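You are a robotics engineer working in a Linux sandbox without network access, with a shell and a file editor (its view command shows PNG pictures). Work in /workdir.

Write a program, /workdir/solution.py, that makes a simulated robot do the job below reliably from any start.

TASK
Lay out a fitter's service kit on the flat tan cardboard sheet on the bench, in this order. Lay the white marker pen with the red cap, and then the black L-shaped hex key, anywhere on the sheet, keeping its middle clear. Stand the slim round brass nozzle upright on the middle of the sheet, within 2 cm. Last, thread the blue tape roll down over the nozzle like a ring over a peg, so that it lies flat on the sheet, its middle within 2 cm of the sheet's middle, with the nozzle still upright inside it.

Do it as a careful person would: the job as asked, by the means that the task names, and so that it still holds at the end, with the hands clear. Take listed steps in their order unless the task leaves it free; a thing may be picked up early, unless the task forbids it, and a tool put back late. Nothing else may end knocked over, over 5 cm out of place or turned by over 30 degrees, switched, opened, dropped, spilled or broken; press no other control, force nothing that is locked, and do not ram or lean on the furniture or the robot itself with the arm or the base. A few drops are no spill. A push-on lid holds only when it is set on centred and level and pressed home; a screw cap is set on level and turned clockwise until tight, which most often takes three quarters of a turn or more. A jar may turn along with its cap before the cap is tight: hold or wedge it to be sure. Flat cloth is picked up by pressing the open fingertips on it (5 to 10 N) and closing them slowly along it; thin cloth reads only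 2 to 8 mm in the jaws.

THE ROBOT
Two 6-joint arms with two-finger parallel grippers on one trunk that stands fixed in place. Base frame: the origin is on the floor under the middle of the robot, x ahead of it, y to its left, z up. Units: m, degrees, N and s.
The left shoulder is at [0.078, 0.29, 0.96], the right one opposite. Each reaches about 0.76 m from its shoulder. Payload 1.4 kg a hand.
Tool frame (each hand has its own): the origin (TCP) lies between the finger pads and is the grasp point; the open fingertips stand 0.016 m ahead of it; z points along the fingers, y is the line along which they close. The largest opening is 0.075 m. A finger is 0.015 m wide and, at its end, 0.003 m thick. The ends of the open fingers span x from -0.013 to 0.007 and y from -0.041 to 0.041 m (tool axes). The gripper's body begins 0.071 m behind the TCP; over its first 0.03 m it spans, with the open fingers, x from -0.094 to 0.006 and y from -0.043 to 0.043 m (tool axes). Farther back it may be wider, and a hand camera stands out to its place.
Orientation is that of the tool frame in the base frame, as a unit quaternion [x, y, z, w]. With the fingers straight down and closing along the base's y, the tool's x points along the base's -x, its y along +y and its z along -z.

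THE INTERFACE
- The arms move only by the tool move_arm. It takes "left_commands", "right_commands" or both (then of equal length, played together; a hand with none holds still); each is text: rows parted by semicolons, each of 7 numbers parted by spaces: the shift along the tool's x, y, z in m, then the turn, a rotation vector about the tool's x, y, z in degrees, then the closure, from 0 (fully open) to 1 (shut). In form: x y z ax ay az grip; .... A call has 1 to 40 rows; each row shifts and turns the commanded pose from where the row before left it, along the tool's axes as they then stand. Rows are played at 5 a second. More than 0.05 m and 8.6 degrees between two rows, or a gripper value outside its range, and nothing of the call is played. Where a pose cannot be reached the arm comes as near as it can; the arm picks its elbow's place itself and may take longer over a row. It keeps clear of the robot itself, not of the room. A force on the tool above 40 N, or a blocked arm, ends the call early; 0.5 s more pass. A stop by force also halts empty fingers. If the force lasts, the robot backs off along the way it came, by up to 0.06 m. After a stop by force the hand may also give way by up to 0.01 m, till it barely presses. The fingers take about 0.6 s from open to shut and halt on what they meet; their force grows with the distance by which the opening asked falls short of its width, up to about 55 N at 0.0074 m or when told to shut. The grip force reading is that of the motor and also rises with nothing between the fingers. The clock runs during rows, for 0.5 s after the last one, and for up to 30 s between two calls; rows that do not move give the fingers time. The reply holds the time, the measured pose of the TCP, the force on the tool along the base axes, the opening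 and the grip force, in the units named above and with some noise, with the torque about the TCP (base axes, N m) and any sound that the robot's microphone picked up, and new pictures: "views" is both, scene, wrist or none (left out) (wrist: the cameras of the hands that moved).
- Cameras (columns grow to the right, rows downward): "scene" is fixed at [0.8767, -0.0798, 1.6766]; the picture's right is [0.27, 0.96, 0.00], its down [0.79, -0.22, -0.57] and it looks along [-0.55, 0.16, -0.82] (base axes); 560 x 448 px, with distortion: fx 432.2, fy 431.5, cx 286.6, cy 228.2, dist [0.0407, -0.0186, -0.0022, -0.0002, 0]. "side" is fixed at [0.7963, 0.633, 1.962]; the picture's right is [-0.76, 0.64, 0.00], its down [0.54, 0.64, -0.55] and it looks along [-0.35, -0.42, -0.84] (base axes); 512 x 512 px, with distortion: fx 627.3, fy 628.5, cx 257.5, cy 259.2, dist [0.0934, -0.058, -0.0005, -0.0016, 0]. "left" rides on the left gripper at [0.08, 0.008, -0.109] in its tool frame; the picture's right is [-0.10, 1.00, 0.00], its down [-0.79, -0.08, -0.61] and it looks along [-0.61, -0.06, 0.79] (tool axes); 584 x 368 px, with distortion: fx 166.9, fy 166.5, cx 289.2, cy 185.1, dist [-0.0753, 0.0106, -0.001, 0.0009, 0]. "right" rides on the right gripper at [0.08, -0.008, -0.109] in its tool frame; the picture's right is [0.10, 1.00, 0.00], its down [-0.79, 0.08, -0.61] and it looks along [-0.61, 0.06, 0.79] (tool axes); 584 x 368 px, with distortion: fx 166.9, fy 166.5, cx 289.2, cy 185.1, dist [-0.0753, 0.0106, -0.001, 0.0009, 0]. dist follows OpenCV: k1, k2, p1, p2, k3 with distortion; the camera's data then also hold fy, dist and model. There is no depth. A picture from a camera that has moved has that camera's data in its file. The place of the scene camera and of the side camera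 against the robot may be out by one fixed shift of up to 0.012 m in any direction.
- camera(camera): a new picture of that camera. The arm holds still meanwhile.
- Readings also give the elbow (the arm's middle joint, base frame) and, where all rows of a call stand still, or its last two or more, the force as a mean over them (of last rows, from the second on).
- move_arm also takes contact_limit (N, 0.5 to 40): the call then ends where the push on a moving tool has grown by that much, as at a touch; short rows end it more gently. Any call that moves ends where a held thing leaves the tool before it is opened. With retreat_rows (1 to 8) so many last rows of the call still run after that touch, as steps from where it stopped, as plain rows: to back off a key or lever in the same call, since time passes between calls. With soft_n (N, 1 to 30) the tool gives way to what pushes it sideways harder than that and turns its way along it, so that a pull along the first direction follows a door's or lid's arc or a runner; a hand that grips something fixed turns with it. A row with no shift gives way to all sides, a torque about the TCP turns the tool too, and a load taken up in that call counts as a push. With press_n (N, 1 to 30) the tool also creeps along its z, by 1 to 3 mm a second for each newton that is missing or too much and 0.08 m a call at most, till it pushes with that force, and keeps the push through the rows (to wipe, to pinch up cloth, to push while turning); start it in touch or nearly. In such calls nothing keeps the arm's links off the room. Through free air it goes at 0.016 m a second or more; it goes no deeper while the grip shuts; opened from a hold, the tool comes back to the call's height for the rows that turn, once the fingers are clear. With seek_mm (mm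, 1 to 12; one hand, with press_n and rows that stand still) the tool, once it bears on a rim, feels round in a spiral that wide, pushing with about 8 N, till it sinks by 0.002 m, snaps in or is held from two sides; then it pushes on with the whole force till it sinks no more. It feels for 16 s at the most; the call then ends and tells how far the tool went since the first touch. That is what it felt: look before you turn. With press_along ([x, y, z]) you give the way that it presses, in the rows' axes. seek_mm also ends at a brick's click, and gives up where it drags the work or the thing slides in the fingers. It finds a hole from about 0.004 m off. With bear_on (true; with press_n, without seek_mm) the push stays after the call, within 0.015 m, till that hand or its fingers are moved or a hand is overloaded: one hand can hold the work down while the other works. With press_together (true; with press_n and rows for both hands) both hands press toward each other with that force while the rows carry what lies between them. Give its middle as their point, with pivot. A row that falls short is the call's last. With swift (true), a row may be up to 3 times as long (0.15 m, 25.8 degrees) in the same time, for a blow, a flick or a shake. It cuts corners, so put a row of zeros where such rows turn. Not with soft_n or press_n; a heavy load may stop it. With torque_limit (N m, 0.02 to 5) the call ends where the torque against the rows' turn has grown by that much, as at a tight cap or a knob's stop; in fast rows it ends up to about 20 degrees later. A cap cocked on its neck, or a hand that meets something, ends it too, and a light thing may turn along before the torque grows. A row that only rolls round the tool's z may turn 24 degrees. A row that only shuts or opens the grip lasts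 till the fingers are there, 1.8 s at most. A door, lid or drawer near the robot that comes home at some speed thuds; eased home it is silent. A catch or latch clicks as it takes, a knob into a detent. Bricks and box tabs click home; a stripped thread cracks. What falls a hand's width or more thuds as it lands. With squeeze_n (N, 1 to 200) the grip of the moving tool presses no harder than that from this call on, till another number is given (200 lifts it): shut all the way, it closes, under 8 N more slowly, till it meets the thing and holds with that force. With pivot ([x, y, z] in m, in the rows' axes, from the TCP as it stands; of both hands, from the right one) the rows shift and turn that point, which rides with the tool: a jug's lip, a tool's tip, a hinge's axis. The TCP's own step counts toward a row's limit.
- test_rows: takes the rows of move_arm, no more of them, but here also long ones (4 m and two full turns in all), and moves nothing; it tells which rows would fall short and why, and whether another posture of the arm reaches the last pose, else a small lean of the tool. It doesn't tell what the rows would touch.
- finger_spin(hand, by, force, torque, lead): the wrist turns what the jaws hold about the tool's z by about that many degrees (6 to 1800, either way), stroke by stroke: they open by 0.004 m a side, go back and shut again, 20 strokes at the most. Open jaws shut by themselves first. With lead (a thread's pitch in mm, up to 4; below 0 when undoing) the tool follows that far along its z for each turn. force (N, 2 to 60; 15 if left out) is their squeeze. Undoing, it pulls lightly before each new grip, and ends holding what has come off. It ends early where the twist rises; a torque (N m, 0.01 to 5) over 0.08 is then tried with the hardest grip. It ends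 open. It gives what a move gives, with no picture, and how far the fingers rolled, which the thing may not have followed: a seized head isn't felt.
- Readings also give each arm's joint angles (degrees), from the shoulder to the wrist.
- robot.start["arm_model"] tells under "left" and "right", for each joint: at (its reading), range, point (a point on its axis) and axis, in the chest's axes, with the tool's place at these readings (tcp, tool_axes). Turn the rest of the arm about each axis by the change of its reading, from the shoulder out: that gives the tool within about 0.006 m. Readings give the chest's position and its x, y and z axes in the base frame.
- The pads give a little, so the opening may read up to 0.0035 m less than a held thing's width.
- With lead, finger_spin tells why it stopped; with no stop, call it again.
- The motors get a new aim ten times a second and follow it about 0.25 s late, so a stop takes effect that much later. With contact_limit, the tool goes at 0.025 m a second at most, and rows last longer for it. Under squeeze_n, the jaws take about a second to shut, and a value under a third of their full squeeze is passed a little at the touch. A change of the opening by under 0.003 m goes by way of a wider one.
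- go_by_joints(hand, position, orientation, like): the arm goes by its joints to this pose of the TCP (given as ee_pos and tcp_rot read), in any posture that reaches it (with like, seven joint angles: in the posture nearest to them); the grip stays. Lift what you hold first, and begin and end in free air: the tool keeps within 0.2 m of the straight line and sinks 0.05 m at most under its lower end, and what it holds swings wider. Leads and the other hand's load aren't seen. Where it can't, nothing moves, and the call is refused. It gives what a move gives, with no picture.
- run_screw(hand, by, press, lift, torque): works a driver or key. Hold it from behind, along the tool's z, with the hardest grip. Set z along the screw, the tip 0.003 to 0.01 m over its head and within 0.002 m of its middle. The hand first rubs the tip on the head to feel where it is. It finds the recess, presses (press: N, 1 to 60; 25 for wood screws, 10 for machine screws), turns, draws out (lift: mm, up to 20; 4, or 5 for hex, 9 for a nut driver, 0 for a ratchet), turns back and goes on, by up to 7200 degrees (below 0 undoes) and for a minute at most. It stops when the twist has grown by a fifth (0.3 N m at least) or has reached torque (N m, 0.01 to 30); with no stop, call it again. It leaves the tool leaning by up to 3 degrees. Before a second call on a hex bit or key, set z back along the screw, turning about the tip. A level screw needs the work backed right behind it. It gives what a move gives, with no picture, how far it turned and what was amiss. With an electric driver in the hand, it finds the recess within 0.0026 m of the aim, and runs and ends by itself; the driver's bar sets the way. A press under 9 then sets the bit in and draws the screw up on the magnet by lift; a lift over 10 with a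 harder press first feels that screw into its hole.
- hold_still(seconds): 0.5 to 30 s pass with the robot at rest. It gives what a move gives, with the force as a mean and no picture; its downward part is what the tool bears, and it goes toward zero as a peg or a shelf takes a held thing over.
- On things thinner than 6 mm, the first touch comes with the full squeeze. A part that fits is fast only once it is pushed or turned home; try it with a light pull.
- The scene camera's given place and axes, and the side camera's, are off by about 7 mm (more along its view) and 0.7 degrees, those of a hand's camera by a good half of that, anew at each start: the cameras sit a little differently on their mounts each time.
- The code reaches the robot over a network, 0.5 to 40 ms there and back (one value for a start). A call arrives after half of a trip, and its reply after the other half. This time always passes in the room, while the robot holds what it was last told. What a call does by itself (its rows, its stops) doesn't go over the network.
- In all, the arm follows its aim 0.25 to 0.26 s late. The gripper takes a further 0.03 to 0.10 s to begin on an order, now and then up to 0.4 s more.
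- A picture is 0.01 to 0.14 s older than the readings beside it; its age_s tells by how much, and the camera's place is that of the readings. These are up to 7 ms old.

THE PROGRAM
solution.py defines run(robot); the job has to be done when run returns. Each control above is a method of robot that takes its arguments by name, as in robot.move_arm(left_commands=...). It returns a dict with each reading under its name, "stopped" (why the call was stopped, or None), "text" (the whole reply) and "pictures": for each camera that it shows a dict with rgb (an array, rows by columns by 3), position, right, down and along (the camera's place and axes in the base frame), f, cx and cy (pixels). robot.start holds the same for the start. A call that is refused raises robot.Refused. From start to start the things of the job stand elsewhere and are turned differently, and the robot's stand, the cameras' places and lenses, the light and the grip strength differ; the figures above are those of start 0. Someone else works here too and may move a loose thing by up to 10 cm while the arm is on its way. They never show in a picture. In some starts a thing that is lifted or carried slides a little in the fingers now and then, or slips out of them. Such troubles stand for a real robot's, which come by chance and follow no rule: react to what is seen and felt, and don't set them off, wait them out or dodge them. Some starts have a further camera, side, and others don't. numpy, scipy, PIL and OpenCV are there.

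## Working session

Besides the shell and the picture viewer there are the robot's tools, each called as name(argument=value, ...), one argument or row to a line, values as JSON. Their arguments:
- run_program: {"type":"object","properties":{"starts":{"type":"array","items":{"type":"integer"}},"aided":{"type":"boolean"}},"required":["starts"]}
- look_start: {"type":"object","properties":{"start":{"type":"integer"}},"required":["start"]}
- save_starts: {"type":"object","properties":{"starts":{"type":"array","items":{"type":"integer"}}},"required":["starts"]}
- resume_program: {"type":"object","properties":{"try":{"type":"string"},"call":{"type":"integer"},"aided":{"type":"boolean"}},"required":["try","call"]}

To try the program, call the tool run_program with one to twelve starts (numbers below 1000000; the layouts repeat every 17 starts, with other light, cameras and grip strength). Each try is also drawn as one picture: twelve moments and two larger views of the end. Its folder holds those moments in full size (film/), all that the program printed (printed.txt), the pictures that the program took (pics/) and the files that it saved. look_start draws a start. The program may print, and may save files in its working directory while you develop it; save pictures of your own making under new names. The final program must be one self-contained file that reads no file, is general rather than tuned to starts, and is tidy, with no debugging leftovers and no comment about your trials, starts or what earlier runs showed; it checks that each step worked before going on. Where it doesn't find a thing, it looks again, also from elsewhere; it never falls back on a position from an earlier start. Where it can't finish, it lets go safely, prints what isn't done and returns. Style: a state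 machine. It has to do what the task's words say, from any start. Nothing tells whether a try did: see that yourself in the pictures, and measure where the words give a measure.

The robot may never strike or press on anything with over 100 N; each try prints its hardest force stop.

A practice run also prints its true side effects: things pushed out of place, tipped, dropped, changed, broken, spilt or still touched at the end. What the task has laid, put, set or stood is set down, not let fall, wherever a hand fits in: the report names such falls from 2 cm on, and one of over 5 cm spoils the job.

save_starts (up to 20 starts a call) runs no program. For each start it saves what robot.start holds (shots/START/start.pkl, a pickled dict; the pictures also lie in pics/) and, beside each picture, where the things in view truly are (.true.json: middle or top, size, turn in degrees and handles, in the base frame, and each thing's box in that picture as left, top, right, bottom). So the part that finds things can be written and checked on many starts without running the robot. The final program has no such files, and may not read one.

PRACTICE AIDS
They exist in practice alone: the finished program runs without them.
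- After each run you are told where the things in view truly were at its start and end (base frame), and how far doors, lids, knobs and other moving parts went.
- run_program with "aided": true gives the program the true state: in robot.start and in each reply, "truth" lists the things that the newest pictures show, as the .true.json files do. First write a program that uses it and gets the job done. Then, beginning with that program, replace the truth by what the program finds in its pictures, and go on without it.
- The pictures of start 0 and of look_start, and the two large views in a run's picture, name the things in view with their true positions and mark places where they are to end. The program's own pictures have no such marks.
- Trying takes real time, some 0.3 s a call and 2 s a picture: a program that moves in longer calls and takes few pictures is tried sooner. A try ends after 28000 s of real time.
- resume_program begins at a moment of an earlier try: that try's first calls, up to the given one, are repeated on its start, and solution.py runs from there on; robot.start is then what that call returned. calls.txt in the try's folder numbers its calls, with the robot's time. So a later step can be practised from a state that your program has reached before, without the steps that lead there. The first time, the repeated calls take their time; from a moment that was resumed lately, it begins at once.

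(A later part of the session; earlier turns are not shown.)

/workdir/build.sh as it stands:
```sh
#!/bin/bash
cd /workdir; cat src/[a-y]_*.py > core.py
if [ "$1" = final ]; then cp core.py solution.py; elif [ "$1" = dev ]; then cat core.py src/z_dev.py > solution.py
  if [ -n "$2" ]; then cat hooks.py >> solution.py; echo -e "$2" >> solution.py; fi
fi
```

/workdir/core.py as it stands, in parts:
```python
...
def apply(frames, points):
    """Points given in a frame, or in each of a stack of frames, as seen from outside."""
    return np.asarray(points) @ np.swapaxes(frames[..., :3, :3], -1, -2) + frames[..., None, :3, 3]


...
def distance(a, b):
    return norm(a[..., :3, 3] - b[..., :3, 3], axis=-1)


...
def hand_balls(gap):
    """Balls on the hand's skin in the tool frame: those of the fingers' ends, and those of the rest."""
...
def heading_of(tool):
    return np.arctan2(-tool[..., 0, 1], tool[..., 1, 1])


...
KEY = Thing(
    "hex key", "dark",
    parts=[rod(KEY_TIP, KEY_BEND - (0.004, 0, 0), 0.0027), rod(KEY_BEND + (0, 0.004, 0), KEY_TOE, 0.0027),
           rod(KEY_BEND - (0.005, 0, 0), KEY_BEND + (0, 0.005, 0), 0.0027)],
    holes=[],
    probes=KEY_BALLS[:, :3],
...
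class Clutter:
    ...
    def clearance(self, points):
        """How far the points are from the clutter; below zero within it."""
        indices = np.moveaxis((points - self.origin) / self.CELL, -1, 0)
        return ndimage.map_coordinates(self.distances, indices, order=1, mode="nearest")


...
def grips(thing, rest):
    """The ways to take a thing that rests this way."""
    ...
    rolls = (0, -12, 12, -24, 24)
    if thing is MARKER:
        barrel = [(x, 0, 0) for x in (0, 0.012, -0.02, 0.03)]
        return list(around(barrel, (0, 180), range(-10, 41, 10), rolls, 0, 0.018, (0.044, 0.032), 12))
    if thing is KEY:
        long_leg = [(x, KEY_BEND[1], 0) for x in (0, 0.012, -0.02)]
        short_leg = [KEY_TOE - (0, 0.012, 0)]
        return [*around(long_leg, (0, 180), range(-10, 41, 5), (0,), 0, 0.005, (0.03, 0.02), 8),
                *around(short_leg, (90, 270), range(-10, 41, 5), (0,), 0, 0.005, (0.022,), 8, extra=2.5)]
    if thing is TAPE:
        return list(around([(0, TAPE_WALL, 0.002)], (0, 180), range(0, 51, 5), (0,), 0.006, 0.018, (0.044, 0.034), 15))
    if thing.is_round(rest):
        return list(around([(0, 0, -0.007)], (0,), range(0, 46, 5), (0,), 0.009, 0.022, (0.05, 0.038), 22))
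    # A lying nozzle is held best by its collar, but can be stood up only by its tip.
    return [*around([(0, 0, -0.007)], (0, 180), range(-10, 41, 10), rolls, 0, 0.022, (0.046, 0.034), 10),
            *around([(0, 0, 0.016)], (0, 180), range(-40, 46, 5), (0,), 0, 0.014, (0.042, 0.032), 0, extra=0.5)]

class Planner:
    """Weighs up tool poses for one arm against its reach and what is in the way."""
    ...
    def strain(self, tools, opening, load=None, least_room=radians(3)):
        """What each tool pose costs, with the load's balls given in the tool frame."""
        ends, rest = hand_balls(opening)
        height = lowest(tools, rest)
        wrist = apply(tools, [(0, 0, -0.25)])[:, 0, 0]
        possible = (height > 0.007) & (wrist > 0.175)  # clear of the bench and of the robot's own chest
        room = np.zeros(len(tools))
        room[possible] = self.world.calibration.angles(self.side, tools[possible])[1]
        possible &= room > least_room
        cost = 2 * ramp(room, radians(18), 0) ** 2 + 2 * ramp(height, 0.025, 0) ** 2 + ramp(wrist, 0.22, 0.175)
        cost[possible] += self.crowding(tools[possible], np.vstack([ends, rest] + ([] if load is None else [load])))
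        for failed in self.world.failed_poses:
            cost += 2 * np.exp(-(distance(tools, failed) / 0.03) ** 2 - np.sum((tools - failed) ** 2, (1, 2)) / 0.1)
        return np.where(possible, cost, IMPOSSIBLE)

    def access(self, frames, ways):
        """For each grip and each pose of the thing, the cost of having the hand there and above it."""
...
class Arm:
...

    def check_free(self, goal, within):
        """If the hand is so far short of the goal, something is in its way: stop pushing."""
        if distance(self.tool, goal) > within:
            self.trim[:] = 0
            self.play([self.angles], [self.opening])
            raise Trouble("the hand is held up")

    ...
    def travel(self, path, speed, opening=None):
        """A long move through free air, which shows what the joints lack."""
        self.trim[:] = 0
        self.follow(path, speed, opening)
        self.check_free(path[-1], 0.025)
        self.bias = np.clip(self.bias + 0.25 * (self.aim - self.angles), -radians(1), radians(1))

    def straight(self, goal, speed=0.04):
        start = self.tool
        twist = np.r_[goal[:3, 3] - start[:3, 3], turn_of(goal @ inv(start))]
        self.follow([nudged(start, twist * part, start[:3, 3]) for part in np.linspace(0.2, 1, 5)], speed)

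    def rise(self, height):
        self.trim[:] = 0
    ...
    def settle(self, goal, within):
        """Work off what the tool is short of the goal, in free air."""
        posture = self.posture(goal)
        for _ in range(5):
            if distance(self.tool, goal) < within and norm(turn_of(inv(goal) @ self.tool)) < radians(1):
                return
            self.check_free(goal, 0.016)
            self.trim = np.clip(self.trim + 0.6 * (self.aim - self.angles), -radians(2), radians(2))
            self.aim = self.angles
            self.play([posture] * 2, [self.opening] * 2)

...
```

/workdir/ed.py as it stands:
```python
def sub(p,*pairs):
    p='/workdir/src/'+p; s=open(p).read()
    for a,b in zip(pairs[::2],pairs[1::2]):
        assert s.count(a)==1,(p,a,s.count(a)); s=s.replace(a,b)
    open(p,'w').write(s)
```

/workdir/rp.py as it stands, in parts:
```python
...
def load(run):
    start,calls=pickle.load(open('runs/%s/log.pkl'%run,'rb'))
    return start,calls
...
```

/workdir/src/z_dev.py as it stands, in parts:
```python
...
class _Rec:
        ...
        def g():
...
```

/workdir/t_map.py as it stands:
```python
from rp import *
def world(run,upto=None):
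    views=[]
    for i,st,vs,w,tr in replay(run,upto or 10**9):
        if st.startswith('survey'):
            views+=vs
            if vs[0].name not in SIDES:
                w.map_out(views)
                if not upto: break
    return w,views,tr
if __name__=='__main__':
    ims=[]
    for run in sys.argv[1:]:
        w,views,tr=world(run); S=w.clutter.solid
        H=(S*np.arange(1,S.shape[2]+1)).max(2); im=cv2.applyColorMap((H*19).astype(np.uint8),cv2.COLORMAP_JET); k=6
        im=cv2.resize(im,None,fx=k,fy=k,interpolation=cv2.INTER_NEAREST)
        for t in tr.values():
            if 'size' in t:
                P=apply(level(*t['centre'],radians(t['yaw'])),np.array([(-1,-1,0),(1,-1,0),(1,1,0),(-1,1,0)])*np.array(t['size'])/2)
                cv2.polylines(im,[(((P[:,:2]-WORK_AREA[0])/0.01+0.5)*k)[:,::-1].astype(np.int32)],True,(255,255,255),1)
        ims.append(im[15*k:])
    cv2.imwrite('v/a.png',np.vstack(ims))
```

```bash
cd /workdir && cat > t1.py <<'E'
from t_map import *
w,views,tr=world('015_start72'); P=Planner(w,'right',{KEY}); F=w.places[KEY]; ways=grips(KEY,KEY.rests[0])
c=P.access(F[None],ways)[:,0]+[g.cost for g in ways]
for i in np.argsort(c)[:12]:
    T=F@inv(ways[i].in_hand); b=np.vstack(hand_balls(ways[i].opening)); p=apply(T,b[:,:3]); d=w.clutter.clearance(p)-b[:,3]
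    print('%.1f h%.0f t%.0f d%.0f'%(c[i],np.degrees(heading_of(T)),np.degrees(np.arctan2(-T[2,0],-T[2,2])),d.min()*1000),(p[d.argmin()]*1000).round())
ims=[]
for v in views:
    if v.name=='right':
        a=v.rgb.copy(); a[...,1]+=60*v.bare; a[v.hand]*=.3; ims.append(a.clip(0,255).astype(np.uint8))
cv2.imwrite('v/a.png',np.hstack(ims)[...,::-1])
E
python t1.py
```

```text
10.9 h-47 t30 d-1 [ 616. -464.  116.]
11.8 h-47 t35 d7 [ 609. -457.  120.]
12.0 h-47 t25 d-7 [ 623. -471.  112.]
12.5 h-137 t-10 d-1 [ 606. -505.   95.]
13.1 h-137 t-10 d-1 [ 606. -505.   95.]
14.5 h43 t40 d-11 [ 626. -479.  106.]
16.2 h-137 t-5 d-7 [ 612. -499.   95.]
16.3 h-47 t20 d-14 [ 682. -429.  107.]
16.5 h43 t40 d-15 [ 630. -483.  106.]
17.0 h43 t35 d-15 [ 636. -470.  120.]
17.0 h-137 t-5 d-7 [ 612. -499.   95.]
17.9 h43 t30 d-15 [ 634. -473.  108.]
```

View /workdir/v/a.png

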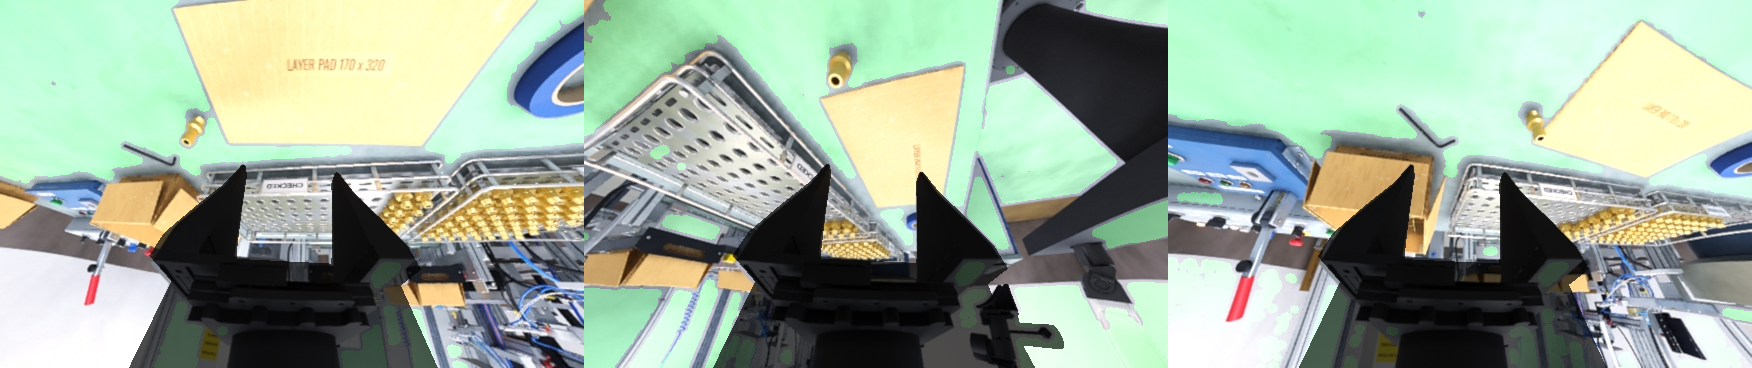

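```bash
cd /workdir && python - <<'E'
from ed import sub
sub('g_arm.py','''for part in np.linspace(0.2, 1, 5)], speed)
''','''for part in np.linspace(0.2, 1, 5)], speed)
        self.check_free(goal)
''','''    def check_free(self, goal, within):
        """If the hand is so far short of the goal, something is in its way: stop pushing."""
        if distance(self.tool, goal) > within:''','''    def check_free(self, goal):
        """If the hand is well short of the goal, something is in its way: stop pushing."""
        if distance(self.tool, goal) > 0.017:''','self.check_free(path[-1], 0.025)','self.check_free(path[-1])','self.check_free(goal, 0.016)','self.check_free(goal)')
sub('f_plan.py','extra=2.5','extra=5','cost += 2 * np.exp(','cost += 4 * np.exp(')
E
./build.sh dev '_DROPS = KIT; _NOSIDE = True' && cp core.py core_016.py; grep -E " bra " runs/015_start41/log.txt | cut -c1-190 | head -5;  grep -E " tap " runs/015_start41/log.txt | cut -c1-190 | sed -n 5,16p; python - <<'E'
from rp import *
s,c=load('015_start41')
for i,(n,kw,o,st) in enumerate(c):
    if n!='camera' and 'brass' in st and st[:3] in('des','gra') and i<140: print(i,st[:5],np.round(np.array(o['right_ee_pos'])*1000),np.round(o['right_contact_force']),o['right_finger_gap'])
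E
```

```text
#132 160s cpu0.3 plan bra r target(583 -312 25 h-44 t35 r0) open 0.050 -> APPROACH
#136 165s cpu0.6 approach bra r at(588 -319 25 y-44 t0) TRUE(592 -317 25 y0 t0) -> DESCEND
#139 169s cpu0.1 descend bra r at(589 -316 25 y-44 t0) TRUE(592 -317 25 y0 t0) -> GRASP
#143 175s cpu0.0 grasp bra r tool(582 -311 67 h-44 t35 r-0) off[-2.  1. 42.] gap 0.2 held(587 -315 67 y-44 t1) TRUE(592 -317 25 y0 t0) INH[20.  3. 37.] -> TROUBLE the brass nozzle is not in 
#147 178s cpu0.5 recover bra r at(585 -314 25 y-0 t0) TRUE(588 -314 25 y1 t0) -> CHOOSE
#223 272s cpu0.5 recover tap l at(473 78 15 y21 t0) TRUE(483 80 24 y150 t10) -> CHOOSE
#223 272s cpu1.5 plan tap r target(428 61 24 h101 t40 r0) open 0.034 -> APPROACH
#227 284s cpu0.5 approach tap r at(473 78 15 y101 t0) TRUE(483 80 24 y150 t10) -> DESCEND
#230 287s cpu0.1 descend tap r at(472 78 15 y101 t0) TRUE(481 78 24 y150 t10) -> TROUBLE the tape roll is not between the fingers
#234 291s cpu0.6 recover tap r  TRUE(481 78 24 y150 t10) -> CHOOSE
#239 298s cpu0.9 search tap r sheet(466 -1 3 y-0 t0)mar(473 127 12 y166 t0) hex(440 -121 6 y165 t0) bra(467 0 28 y0 t0) tap(479 79 26 y-113 t11) -> CHOOSE
#239 298s cpu1.7 plan tap l target(438 103 36 h-113 t29 r-0) open 0.034 -> APPROACH
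#242 306s cpu0.6 approach tap l at(478 78 26 y67 t11) TRUE(481 78 24 y150 t10) -> DESCEND
#245 310s cpu0.1 descend tap l at(478 78 26 y67 t11) TRUE(481 78 24 y150 t10) -> GRASP
#249 314s cpu0.2 grasp tap l tool(434 103 76 h-113 t29 r-1) off[-3.  1. 39.] gap 19.2 held(475 80 68 y67 t11) TRUE(478 85 67 y157 t9) INH[ 5.  1. -2.] -> CARRY
#252 317s cpu0.7 carry tap l tool(427 34 99 h-120 t40 r-0) off[-0.  4. 78.] gap 19.2 held(464 5 93 y60 t0) TRUE(467 11 92 y150 t2) INH[ 6. -1. -3.] -> TROUBLE the brass nozzle is no longer i
#252 317s cpu0.0 recover tap l at(464 5 93 y60 t0) TRUE(467 11 92 y150 t2) -> CARRY
136 desce [ 588. -313.  832.] [ 0. -0.  1.] 0.0501
137 desce [ 589. -313.  784.] [-2. -1.  3.] 0.0498
139 grasp [ 590. -310.  785.] [-3. -0.  2.] 0.05
```

```bash
cd /workdir && ls && cat build.sh && wc -l src/*.py solution.py && tail -30 solution.py
```

```text
build.sh
cal.py
cal2.py
cal3.py
col.py
core.py
core_013.py
core_014.py
core_015.py
core_016.py
ed.py
ev.py
explore_base.py
fing.py
fk.py
hooks.py
kin.py
lst.py
mont.py
pics
rp.py
runs
shots
solution.py
src
src_v1
start0
t1.py
t_cal.py
t_cal2.py
t_dbg.py
t_desc.py
t_dir.py
t_find.py
t_grip.py
t_hand.py
t_ik.py
t_map.py
t_path.py
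t_plan.py
t_see.py
t_shape.py
t_trk.py
tr.sh
v
#!/bin/bash
cd /workdir; cat src/[a-y]_*.py > core.py
if [ "$1" = final ]; then cp core.py solution.py; elif [ "$1" = dev ]; then cat core.py src/z_dev.py > solution.py
  if [ -n "$2" ]; then cat hooks.py >> solution.py; echo -e "$2" >> solution.py; fi
fi
   134 src/a_geometry.py
   164 src/b_shapes.py
   212 src/c_vision.py
   147 src/d_calib.py
   267 src/e_find.py
   213 src/f_plan.py
   153 src/g_arm.py
   382 src/h_job.py
    71 src/z_dev.py
  1760 solution.py
  3503 total
        setattr(job, name, g)
    for st in State:
        if st is not State.DONE: wrap(st.name.lower())
    try:
        job.run()
    except Exception:
        rec.log(_tb.format_exc()); print(_tb.format_exc()[-600:])
    finally:
        if save:
            open('log.txt', 'w').write('\n'.join(rec.lines) + '\n')
            _pickle.dump(rec.held, open('held.pkl', 'wb'))
            _pickle.dump((rec.start, rec.calls), open('log.pkl', 'wb'))
    return rec if not save else None

_done = set()
def _drop(job, part, tilt=0.0):
    """Carry part of the way, then let the thing fall."""
    arm = job.arm; above = job.aim_at_goal()
    path = Planner(job.world, arm.side, {job.thing}).route(arm.tool, above, job.grip.width, 0.045, job.thing.balls_at(job.grip.in_hand))
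    path = path[:max(2, int(len(path) * part))]
    arm.travel(path, 0.12)
    if tilt: arm.straight(nudged(arm.tool, np.r_[0, 0, 0, tilt], arm.tool[:3, 3]))
    arm.play([arm.aim] * 2, [0.06, 0.06]); arm.rise(0.02); arm.play([arm.aim] * 2, [0, 0])
    raise Trouble('TEST drop')
def _HOOK(job, name, r):
    rng = np.random.default_rng(int(abs(job.robot.start['left_ee_pos'][0]) * 1e4) + len(_done))
    if name == 'grasp' and r is State.CARRY and job.thing not in _done and job.thing in _DROPS:
        _done.add(job.thing); a = rng.uniform(0, 2 * np.pi)
        _drop(job, rng.uniform(0.1, 1.1), tuple(0.42 * np.array([np.cos(a), np.sin(a), 0])) if job.thing is NOZZLE else 0)
_DROPS = KIT; _NOSIDE = True
```

```bash
cd /workdir && cat src/g_arm.py
```

```text
# ------------------------------------------------------------------ motion

class Arm:
    """Moves one soft arm along true tool poses, allowing for the friction in its joints."""

    FRICTION = radians([0.2, 0.75, 0.42, 0.27, 0.34, 0.3])  # how far each joint trails its command
    ROWS_PER_CALL = 40

    def __init__(self, robot, world, side):
        self.robot, self.world, self.side = robot, world, side
        self.chain = world.chains[side]
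        self.opening = FULL_OPENING
        self.bias = np.zeros(6)  # what the joints lack wherever they go
        self.start_afresh()

    @property
    def tool(self):
        return self.world.tool(self.side)

    @property
    def gap(self):
        return self.world.gap(self.side)

    @property
    def angles(self):
        return self.world.angles(self.side)

    def postures(self, tools):
        postures, room = self.world.calibration.angles(self.side, tools)
        if room.min() < -radians(10):
            raise Trouble("a pose is out of reach")
        return postures

    def posture(self, tool):
        return self.postures([tool])[0]

    def start_afresh(self):
        """Take the arm's present posture for the commanded one, as it is at first and after a stop."""
        self.aim = self.angles
        self.lead = np.zeros(6)  # the way that each joint last went
        self.trim = np.zeros(6)  # what the joints lack just here, beyond their bias
        self.commanded = self.chain.forward(self.aim)[0]

    def rows_to(self, posture, opening):
        self.lead = np.clip(self.lead + (posture - self.aim) / radians(0.12), -1, 1)
        self.aim, self.opening = posture, opening
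        target = self.chain.forward(posture + self.bias + self.trim + self.FRICTION * self.lead)[0]
        step = inv(self.commanded) @ target
        count = 1 + int(max(norm(step[:3, 3]) / 0.048, norm(turn_of(step)) / radians(8.3)))
        turn, shift = turn_of(step) / count, step[:3, 3] / count
        self.commanded = target
        closure = np.clip(1 - opening / FULL_OPENING, 0, 1)
        return [(*(shift @ pose(turn=turn * done)[:3, :3]), *np.degrees(turn), closure) for done in range(count)]

    def play(self, postures, openings):
        rows = [" ".join(f"{value:.6f}" for value in row)
                for posture, opening in zip(postures, openings) for row in self.rows_to(posture, opening)]
        for first in range(0, len(rows), self.ROWS_PER_CALL):
            try:
                reply = self.robot.move_arm(**{f"{self.side}_commands": "; ".join(rows[first:first + self.ROWS_PER_CALL])})
            except self.robot.Refused as refusal:
                self.start_afresh()
                raise Trouble(f"a move was refused: {refusal}") from refusal
            self.world.readings.update(reply)
            if reply["stopped"]:
                self.start_afresh()
                raise Trouble(reply["stopped"])

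    def check_free(self, goal):
        """If the hand is well short of the goal, something is in its way: stop pushing."""
        if distance(self.tool, goal) > 0.017:
            self.trim[:] = 0
            self.play([self.angles], [self.opening])
            raise Trouble("the hand is held up")

    def follow(self, path, speed=0.16, opening=None):
        """Go through the tool poses, easing in and out."""
        self.aim = self.angles
        postures, path = np.vstack([self.aim, self.postures(path)]), np.array([self.tool, *path])
        swings = norm(turn_of(inv(path[:-1]) @ path[1:]), axis=1)
        times = np.r_[0, np.cumsum(np.maximum(distance(path[:-1], path[1:]) / speed, swings / radians(26)) + 1e-6)]
        phase = np.linspace(0, 1, 3 + int(5 * times[-1]))[1:]
        eased = (phase - 0.6 * np.sin(2 * np.pi * phase) / (2 * np.pi)) * times[-1]
        postures = np.transpose([np.interp(eased, times, joint) for joint in postures.T])
        self.play(postures, [self.opening if opening is None else opening] * len(postures))

    def travel(self, path, speed, opening=None):
        """A long move through free air, which shows what the joints lack."""
        self.trim[:] = 0
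        self.follow(path, speed, opening)
        self.check_free(path[-1])
        self.bias = np.clip(self.bias + 0.25 * (self.aim - self.angles), -radians(1), radians(1))

    def straight(self, goal, speed=0.04):
        start = self.tool
        twist = np.r_[goal[:3, 3] - start[:3, 3], turn_of(goal @ inv(start))]
        self.follow([nudged(start, twist * part, start[:3, 3]) for part in np.linspace(0.2, 1, 5)], speed)
        self.check_free(goal)

    def rise(self, height):
        self.trim[:] = 0
        self.straight(raised(self.tool, height))

    def settle(self, goal, within):
        """Work off what the tool is short of the goal, in free air."""
        posture = self.posture(goal)
        for _ in range(5):
            if distance(self.tool, goal) < within and norm(turn_of(inv(goal) @ self.tool)) < radians(1):
                return
            self.check_free(goal)
            self.trim = np.clip(self.trim + 0.6 * (self.aim - self.angles), -radians(2), radians(2))
            self.aim = self.angles
            self.play([posture] * 2, [self.opening] * 2)

    def touch_down(self, goal):
        """Sink toward the goal in small steps till the hand is borne. Returns how far above the goal that is."""
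        height = self.tool[2, 3] - goal[2, 3]
        while True:
            height -= 0.0025
            self.play([self.posture(raised(goal, height))] * 2, [self.opening] * 2)
            reached = self.tool[2, 3] - goal[2, 3]
            if reached - height > (0.0045 if height < -0.002 else 0.012):
                break
            if height < -0.05:
                raise Trouble("the hand meets no ground")
        self.aim = self.posture(raised(goal, reached - 0.002))
        self.play([self.aim] * 2, [self.opening] * 2)
        return reached

    def ease_up(self):
        """Rise just till the fingertips are off the ground."""
        start = self.tool
        self.aim = self.angles
        for height in (0.002, 0.0035, 0.005, 0.0065):
            self.play([self.posture(raised(start, height))] * 2, [self.opening] * 2)
            if self.tool[2, 3] > start[2, 3] + 0.002:
                return

    def work_fingers(self, gently_to, then, speed):
        count = 1 + int(5 * abs(gently_to - self.gap) / speed)
        self.play([self.aim] * (count + 2), [*np.linspace(self.gap, gently_to, count + 1)[1:], then, then])

    def open(self, opening):
        self.work_fingers(opening, opening, speed=0.018)

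    def shut(self, width):
        """Close on a thing of this width; anew if the fingers halt with hardly any force."""
        for _ in range(3):
            self.work_fingers(width + 0.005, 0, speed=0.03)
            if self.world.readings[f"{self.side}_finger_force"] > 15:
                return
```

```bash
cd /workdir && cat src/h_job.py
```

```text
# ------------------------------------------------------- the state machine

class State(Enum):
    SURVEY = auto()
    CHOOSE = auto()
    SEARCH = auto()
    PLAN = auto()
    APPROACH = auto()
    DESCEND = auto()
    GRASP = auto()
    CARRY = auto()
    SET_DOWN = auto()
    RELEASE = auto()
    RECOVER = auto()
    INSPECT = auto()
    GIVE_UP = auto()
    DONE = auto()


class Job:
    """Each state is a method that does its step, checks it and returns the next state."""

    MOST_PLANS = 20  # for one thing
    MOST_TROUBLES = 25
    CARRY_HEIGHT, THREADING_HEIGHT = 0.042, 0.08

    def __init__(self, robot):
        self.robot = robot
        self.world = World(robot.start)
        self.world.see(robot.start["pictures"])
        self.arms = {side: Arm(robot, self.world, side) for side in SIDES}
        self.arm = self.arms["left"]  # the one at work
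        self.laid = set()             # the things that were set down on the sheet in their turn
        self.plans = dict.fromkeys(KIT, 0)
        self.troubles = 0
        self.holding = False
        self.thing = self.rest = self.grip = self.target = self.destination = None
        self.detour = None            # the goals and their costs, if the thing is not yet bound for the sheet

    def run(self):
        state = State.SURVEY
        while state is not State.DONE:
            try:
                state = getattr(self, state.name.lower())()
            except (Trouble, self.robot.Refused) as trouble:
                print(f"{state.name}: {trouble}")
                if state in (State.APPROACH, State.DESCEND, State.GRASP, State.CARRY):
                    self.world.failed_poses.append(self.target)
                self.troubles += 1
                state = State.RECOVER if self.troubles <= self.MOST_TROUBLES else State.GIVE_UP

    # ---- looking and moving about

    def look(self, *sides):
        """Views from these hands and from the fixed cameras."""
        return self.look_with(*self.world.fixed_cameras, *sides)

    def look_with(self, *cameras):
        pictures = {}
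        for camera in cameras:
            pictures.update(self.robot.camera(camera=camera)["pictures"])
        views = self.world.see(pictures)
        if self.holding:
            self.world.places[self.thing] = self.arm.tool @ self.grip.in_hand
        return views

    def travel(self, side, goal, opening=FULL_OPENING):
        """Bring an empty hand to the goal, above the things on the bench."""
        self.arm = arm = self.arms[side]
        near = norm(arm.tool[:2, 3] - goal[:2, 3]) < 0.03
        path = Planner(self.world, side).route(arm.tool, goal, opening, 0 if near else 0.1)
        if opening > arm.opening + 0.005 and path[0][2, 3] > arm.tool[2, 3] + 0.01:
            arm.straight(path[0], speed=0.1)
        arm.travel(path, 0.16, opening)

    def park(self, *sides):
        for side in sorted(sides, key=lambda side: side != self.arm.side):
            goal = tool_pose((0.27, SIDES[side] * 0.43, 0.2), 0, radians(5))
            if distance(self.arms[side].tool, goal) > 0.04:
                self.travel(side, goal)

    def reach(self, side, goal, opening=FULL_OPENING):
        """Bring this hand to the goal, with the other one out of its way."""
        self.park(*SIDES.keys() - {side})
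        self.travel(side, goal, opening)

    def look_at(self, side, spot, height, heading):
        """The hand camera's view of a spot, if the arm can get it."""
        goal = Planner(self.world, side).viewpoint(spot, height, radians(SIDES[side] * heading))
        if goal is None:
            return []
        self.reach(side, goal)
        return self.look_with(side)

    # ---- checks

    def in_place(self, thing):
        frame, sheet = self.world.places.get(thing), self.world.sheet
        if thing not in self.laid or frame is None or thing.is_perched(frame):
            return False
        if thing in (MARKER, KEY):
            return room_on_sheet(thing, frame, sheet) > -0.008
        return thing.is_round(thing.rest_of(frame)) and norm(frame[:2, 3] - sheet[:2, 3]) < 0.016

    def next_thing(self):
        return next((thing for thing in KIT if not self.in_place(thing)), None)

    def has_hold(self):
        return self.arm.gap > max(0.001, 0.3 * self.grip.width - 0.001)

    def check_hold(self):
        if not self.has_hold():
            raise Trouble(f"the {self.thing.name} is not in the hand")

    def follow_slide(self, view):
        """Allow for how the thing has slid in the fingers. Returns how far it has sunk."""
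        before, now = self.world.places[self.thing], self.world.in_grip(self.thing, view)
        self.world.places[self.thing], self.grip.in_hand = now, inv(self.arm.tool) @ now
        return before[2, 3] - now[2, 3]

    # ---- deciding how and where to

    def best_transfer(self, thing, goals, ignoring=()):
        return min((Planner(self.world, side, {thing, *ignoring}).transfer(thing, *goals) for side in SIDES),
                   key=lambda transfer: transfer.cost)

    def best_step(self, thing, ignoring=()):
        """The best next move of the thing toward its place, and its detour if it cannot go there at once.

        A fallen nozzle may first be stood up beside the sheet, and any thing may first be laid
        so that a hand can take it on from there.
        """
        world = self.world
        planner = Planner(world, ignoring={thing, *ignoring})
        rest = thing.rest_of(world.places[thing])
        goals = goals_on_sheet(planner, thing, rest)
        steps = [(self.best_transfer(thing, goals, ignoring), None)]
        if steps[-1][0].cost >= BLOCKED and thing is NOZZLE and not thing.is_round(rest):
            goals = goals_aside(planner, thing, thing.rests[0])
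            steps.append((self.best_transfer(thing, goals, ignoring), goals))
        if steps[-1][0].cost >= IMPOSSIBLE:
            frames, costs = goals_aside(planner, thing, rest)
            costs += np.min([Planner(world, side, {thing, *ignoring}).onward(grips(thing, rest), frames, *goals)
                             for side in SIDES], axis=0)
            steps.append((self.best_transfer(thing, (frames, costs), ignoring), (frames, costs)))
        return min(steps, key=lambda step: step[0].cost)

    def aside(self, thing, rest):
        return goals_aside(Planner(self.world, ignoring={thing}), thing, rest)

    def aim_at_goal(self):
        """Choose where the held thing is to rest, and return the tool's pose above there."""
        planner = Planner(self.world, self.arm.side, {self.thing})
        frames, costs = self.detour or goals_on_sheet(planner, self.thing, self.rest)
        threading = self.thing is TAPE and not self.detour
        if threading:
            # The ring goes a little toward the hand, which leaves the inner finger more room.
            to_hand = unit((frames @ inv(self.grip.in_hand) - frames)[:, :2, 3])
            frames[:, :2, 3] += 0.6 * (self.world.places[NOZZLE] - frames)[:, :2, 3] + 0.003 * to_hand
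        tools = frames @ inv(self.grip.in_hand)
        costs = costs + planner.access(frames, [self.grip])[0] + 0.5 * abs(heading_of(tools) - heading_of(self.arm.tool))
        costs += 2 * ramp(norm((tools - self.arm.tool)[:, :2, 3], axis=1), 0.005, 0.05)
        if costs.min() >= IMPOSSIBLE:
            raise Trouble(f"the place for the {self.thing.name} is out of reach")
        self.destination, self.target = frames[costs.argmin()], tools[costs.argmin()]
        return raised(self.target, self.THREADING_HEIGHT if threading else self.CARRY_HEIGHT)

    # ---- states

    def survey(self):
        """Find the sheet, calibrate both arms on it, and find the kit and the clutter."""
        world = self.world
        views = []
        for side in ("right", "left"):
            middle = world.sheet[:2, 3] if world.calibration.sheet_found else WORK_AREA.mean(0)
            for out, height, heading in ((0.05, 0.13, 15), (0.16, 0.14, -65), (0.32, 0.15, -5)):
                views += self.look_at(side, middle + (0, SIDES[side] * out), height, heading)
        self.park(*SIDES)
        views += self.look()
        if not world.calibration.sheet_found:
            raise Trouble("the sheet is not to be seen")
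        world.map_out(views)
        return State.CHOOSE

    def choose(self):
        """Take the first thing of the kit that is not in its place."""
        self.thing = self.next_thing()
        if self.thing is None:
            return State.INSPECT
        self.plans[self.thing] += 1
        if self.plans[self.thing] > self.MOST_PLANS:
            return State.GIVE_UP
        return State.PLAN if self.thing in self.world.places else State.SEARCH

    def search(self):
        """Look for a lost thing: with the arms out of the way, then with the hands all along the bench."""
        world = self.world
        self.park(*SIDES)
        if self.thing in world.locate(self.look(*SIDES)):
            return State.CHOOSE
        for heading, side, out in product((-10, 40, -60), SIDES, (0.1, 0.3, 0.5)):
            spot = world.sheet[:2, 3] + (0, SIDES[side] * out)
            if self.thing in world.locate(self.look_at(side, spot, 0.15, heading)):
                return State.CHOOSE
        print(f"The {self.thing.name} is nowhere to be seen.")
        return State.GIVE_UP

    def plan(self):
        """Choose the arm and the grip; or, if another thing is in the way, move that aside first."""
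        world, wanted = self.world, self.thing
        transfer, self.detour = self.best_step(wanted)
        if transfer.cost >= BLOCKED:
            for other in reversed([thing for thing in KIT if thing in world.places and thing is not wanted]):
                if self.best_step(wanted, {other})[0].cost < transfer.cost - BLOCKED:
                    goals = self.aside(other, other.rest_of(world.places[other]))
                    clearing = self.best_transfer(other, goals)
                    if clearing.cost < transfer.cost:
                        self.thing, transfer, self.detour = other, clearing, goals
                        break
        if transfer.cost >= IMPOSSIBLE:
            raise Trouble(f"no arm can move the {wanted.name}")
        self.rest = self.thing.rest_of(world.places[self.thing])
        self.arm, self.grip, self.target = self.arms[transfer.side], transfer.grip, transfer.pick
        self.grip.on_ground &= not self.thing.is_perched(world.places[self.thing])
        return State.APPROACH

    def approach(self):
        """Hover over the thing and see from close by where it is now."""
        world, thing = self.world, self.thing
        self.reach(self.arm.side, raised(self.target, HOVER), self.grip.opening)
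        due = self.next_thing()
        if thing not in world.locate(self.look(self.arm.side)):
            del world.places[thing]
            return State.SEARCH
        return State.DESCEND if self.next_thing() is due and self.retarget(world.places[thing]) else State.CHOOSE

    def retarget(self, found):
        """Move the target along to where the thing is found, if that is about where it was thought to be."""
        planned = self.target @ self.grip.in_hand
        if self.thing.is_round(self.rest) and self.thing.coincides(found, planned):
            found = pose(found[:3, 3] - planned[:3, 3]) @ planned
        if norm(self.thing.balls_at(found) - self.thing.balls_at(planned), axis=1).max() > 0.013:
            return False
        self.world.places[self.thing], self.target = found, found @ inv(self.grip.in_hand)
        return True

    def descend(self):
        """Lower the open fingers round the thing, and see that it is still there."""
        arm = self.arm
        above = raised(self.target, HOVER - 0.012)
        arm.straight(above)
        arm.settle(above, 0.003)
        arm.straight(raised(self.target, 0.008 if self.grip.on_ground else 0))
        expected = self.world.places[self.thing]
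        sighting = Finder(self.world, self.thing, *self.look_with(arm.side)).fit_resting(expected)
        # From so low down the camera tells well how far aside the thing is, but poorly how far ahead.
        ahead = level(0, 0, 0, heading_of(arm.tool))[:3, 0]
        found = pose(0.7 * ahead * (ahead @ (expected - sighting.frame)[:3, 3])) @ sighting.frame
        if sighting.likeness < 0.58 or not self.retarget(found):
            raise Trouble(f"the {self.thing.name} is not between the fingers")
        return State.GRASP

    def grasp(self):
        """Shut the fingers on the thing and lift it. If it then hangs by the fingertips, put it back."""
        thing, arm, grip = self.thing, self.arm, self.grip
        arm.settle(raised(self.target, 0.008 if grip.on_ground else 0), 0.002)
        if grip.on_ground:
            arm.touch_down(self.target)
        self.laid -= set(KIT[KIT.index(thing):])
        arm.shut(grip.width)
        self.check_hold()
        if arm.gap > grip.width + 0.005:
            raise Trouble(f"the {thing.name} sits askew in the fingers")
        off = inv(arm.tool) @ self.target
        grip.in_hand = pose(off[:3, 3] * (1, 0, 1), turn_of(off) * (0, 1, 0)) @ grip.in_hand
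        self.holding = True
        taken_from = self.world.places[thing]
        arm.rise(self.CARRY_HEIGHT + SHEET_TOP)
        self.check_hold()
        if self.follow_slide(*self.look_with(arm.side)) > 0.015:
            self.detour = taken_from[None], np.zeros(1)
            return State.SET_DOWN
        return State.CARRY

    def carry(self):
        """Bring the thing over its place, and see that all is still ready for it there."""
        world, thing, arm = self.world, self.thing, self.arm
        for _ in range(4):
            above = self.aim_at_goal()
            planner, load = Planner(world, arm.side, {thing}), thing.balls_at(self.grip.in_hand)
            arm.travel(planner.route(arm.tool, above, self.grip.width, self.CARRY_HEIGHT + SHEET_TOP, load), 0.12)
            self.check_hold()
            views = self.look(arm.side)
            self.follow_slide(views[-1])
            world.locate(views, but=thing)
            if not self.detour and self.next_thing() is not thing:
                raise Trouble(f"the {self.next_thing().name} is no longer in its place")
            if distance(self.aim_at_goal(), above) < 0.012:
                return State.SET_DOWN
        raise Trouble(f"the place for the {thing.name} does not hold still")

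    def set_down(self):
        """Lower the thing till it rests."""
        arm = self.arm
        above = self.aim_at_goal()
        arm.straight(above)
        arm.settle(above, 0.003)
        arm.straight(raised(self.target, 0.007))
        too_high = arm.touch_down(self.target)
        self.check_hold()
        if too_high > 0.02 and not self.detour:
            raise Trouble(f"the {self.thing.name} does not come down on the sheet")
        return State.RELEASE

    def release(self):
        """Let go, rise clear and see how the thing lies."""
        world, thing, arm = self.world, self.thing, self.arm
        if thing is not NOZZLE:
            arm.ease_up()  # fingertips that open on the sheet would drag it along
        self.holding = False
        world.places[thing] = self.destination
        if not self.detour:
            self.laid.add(thing)
        self.let_go()
        world.calibration.loosen_sheet(0.005)
        if thing not in world.locate(self.look(arm.side)):
            del world.places[thing]
        return State.CHOOSE

    def let_go(self):
        arm = self.arm
        arm.open(max(arm.opening, arm.gap + (0.02 if self.thing is NOZZLE else 0.013)))
        arm.rise(max(0, HOVER + 0.025 - arm.tool[2, 3]))

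    def put_down_here(self):
        held, self.holding = self.holding and self.has_hold(), False
        if held:
            tool = self.arm.tool
            self.arm.touch_down(raised(tool, -lowest(tool @ self.grip.in_hand, self.thing.balls)))

    def recover(self):
        """After any trouble: put aside what is still held, or else free the hand and look afresh."""
        if self.world.bench is None:
            return State.SURVEY
        if self.holding and self.has_hold() and not self.detour:
            self.detour = self.aside(self.thing, self.thing.rest_of(self.arm.tool @ self.grip.in_hand))
            return State.CARRY
        self.world.places.pop(self.thing, None)
        self.put_down_here()
        self.let_go()
        self.world.locate(self.look(self.arm.side))
        return State.CHOOSE

    def inspect(self):
        """With both hands clear, look over the whole kit once more; from close by, if need be."""
        world = self.world
        self.park(*SIDES)
        unseen = set(KIT).difference(world.locate(self.look(*SIDES)))
        for side, heading in product(SIDES, (-10, -60)):
            if unseen:
                unseen.difference_update(world.locate(self.look_at(side, world.sheet[:2, 3], 0.15, heading)))
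        for thing in unseen:
            del world.places[thing]
        if self.next_thing() is not None:
            return State.CHOOSE
        self.park(*SIDES)
        print("The kit is laid out.")
        return State.DONE

    def give_up(self):
        """Set down what is held, take the hands away and say what is left undone."""
        for step in (self.put_down_here, self.let_go, lambda: self.park(*SIDES)):
            with suppress(Trouble):
                step()
        print("Not done:", ", ".join(thing.name for thing in KIT if not self.in_place(thing)))
        return State.DONE


def run(robot):
    Job(robot).run()
```

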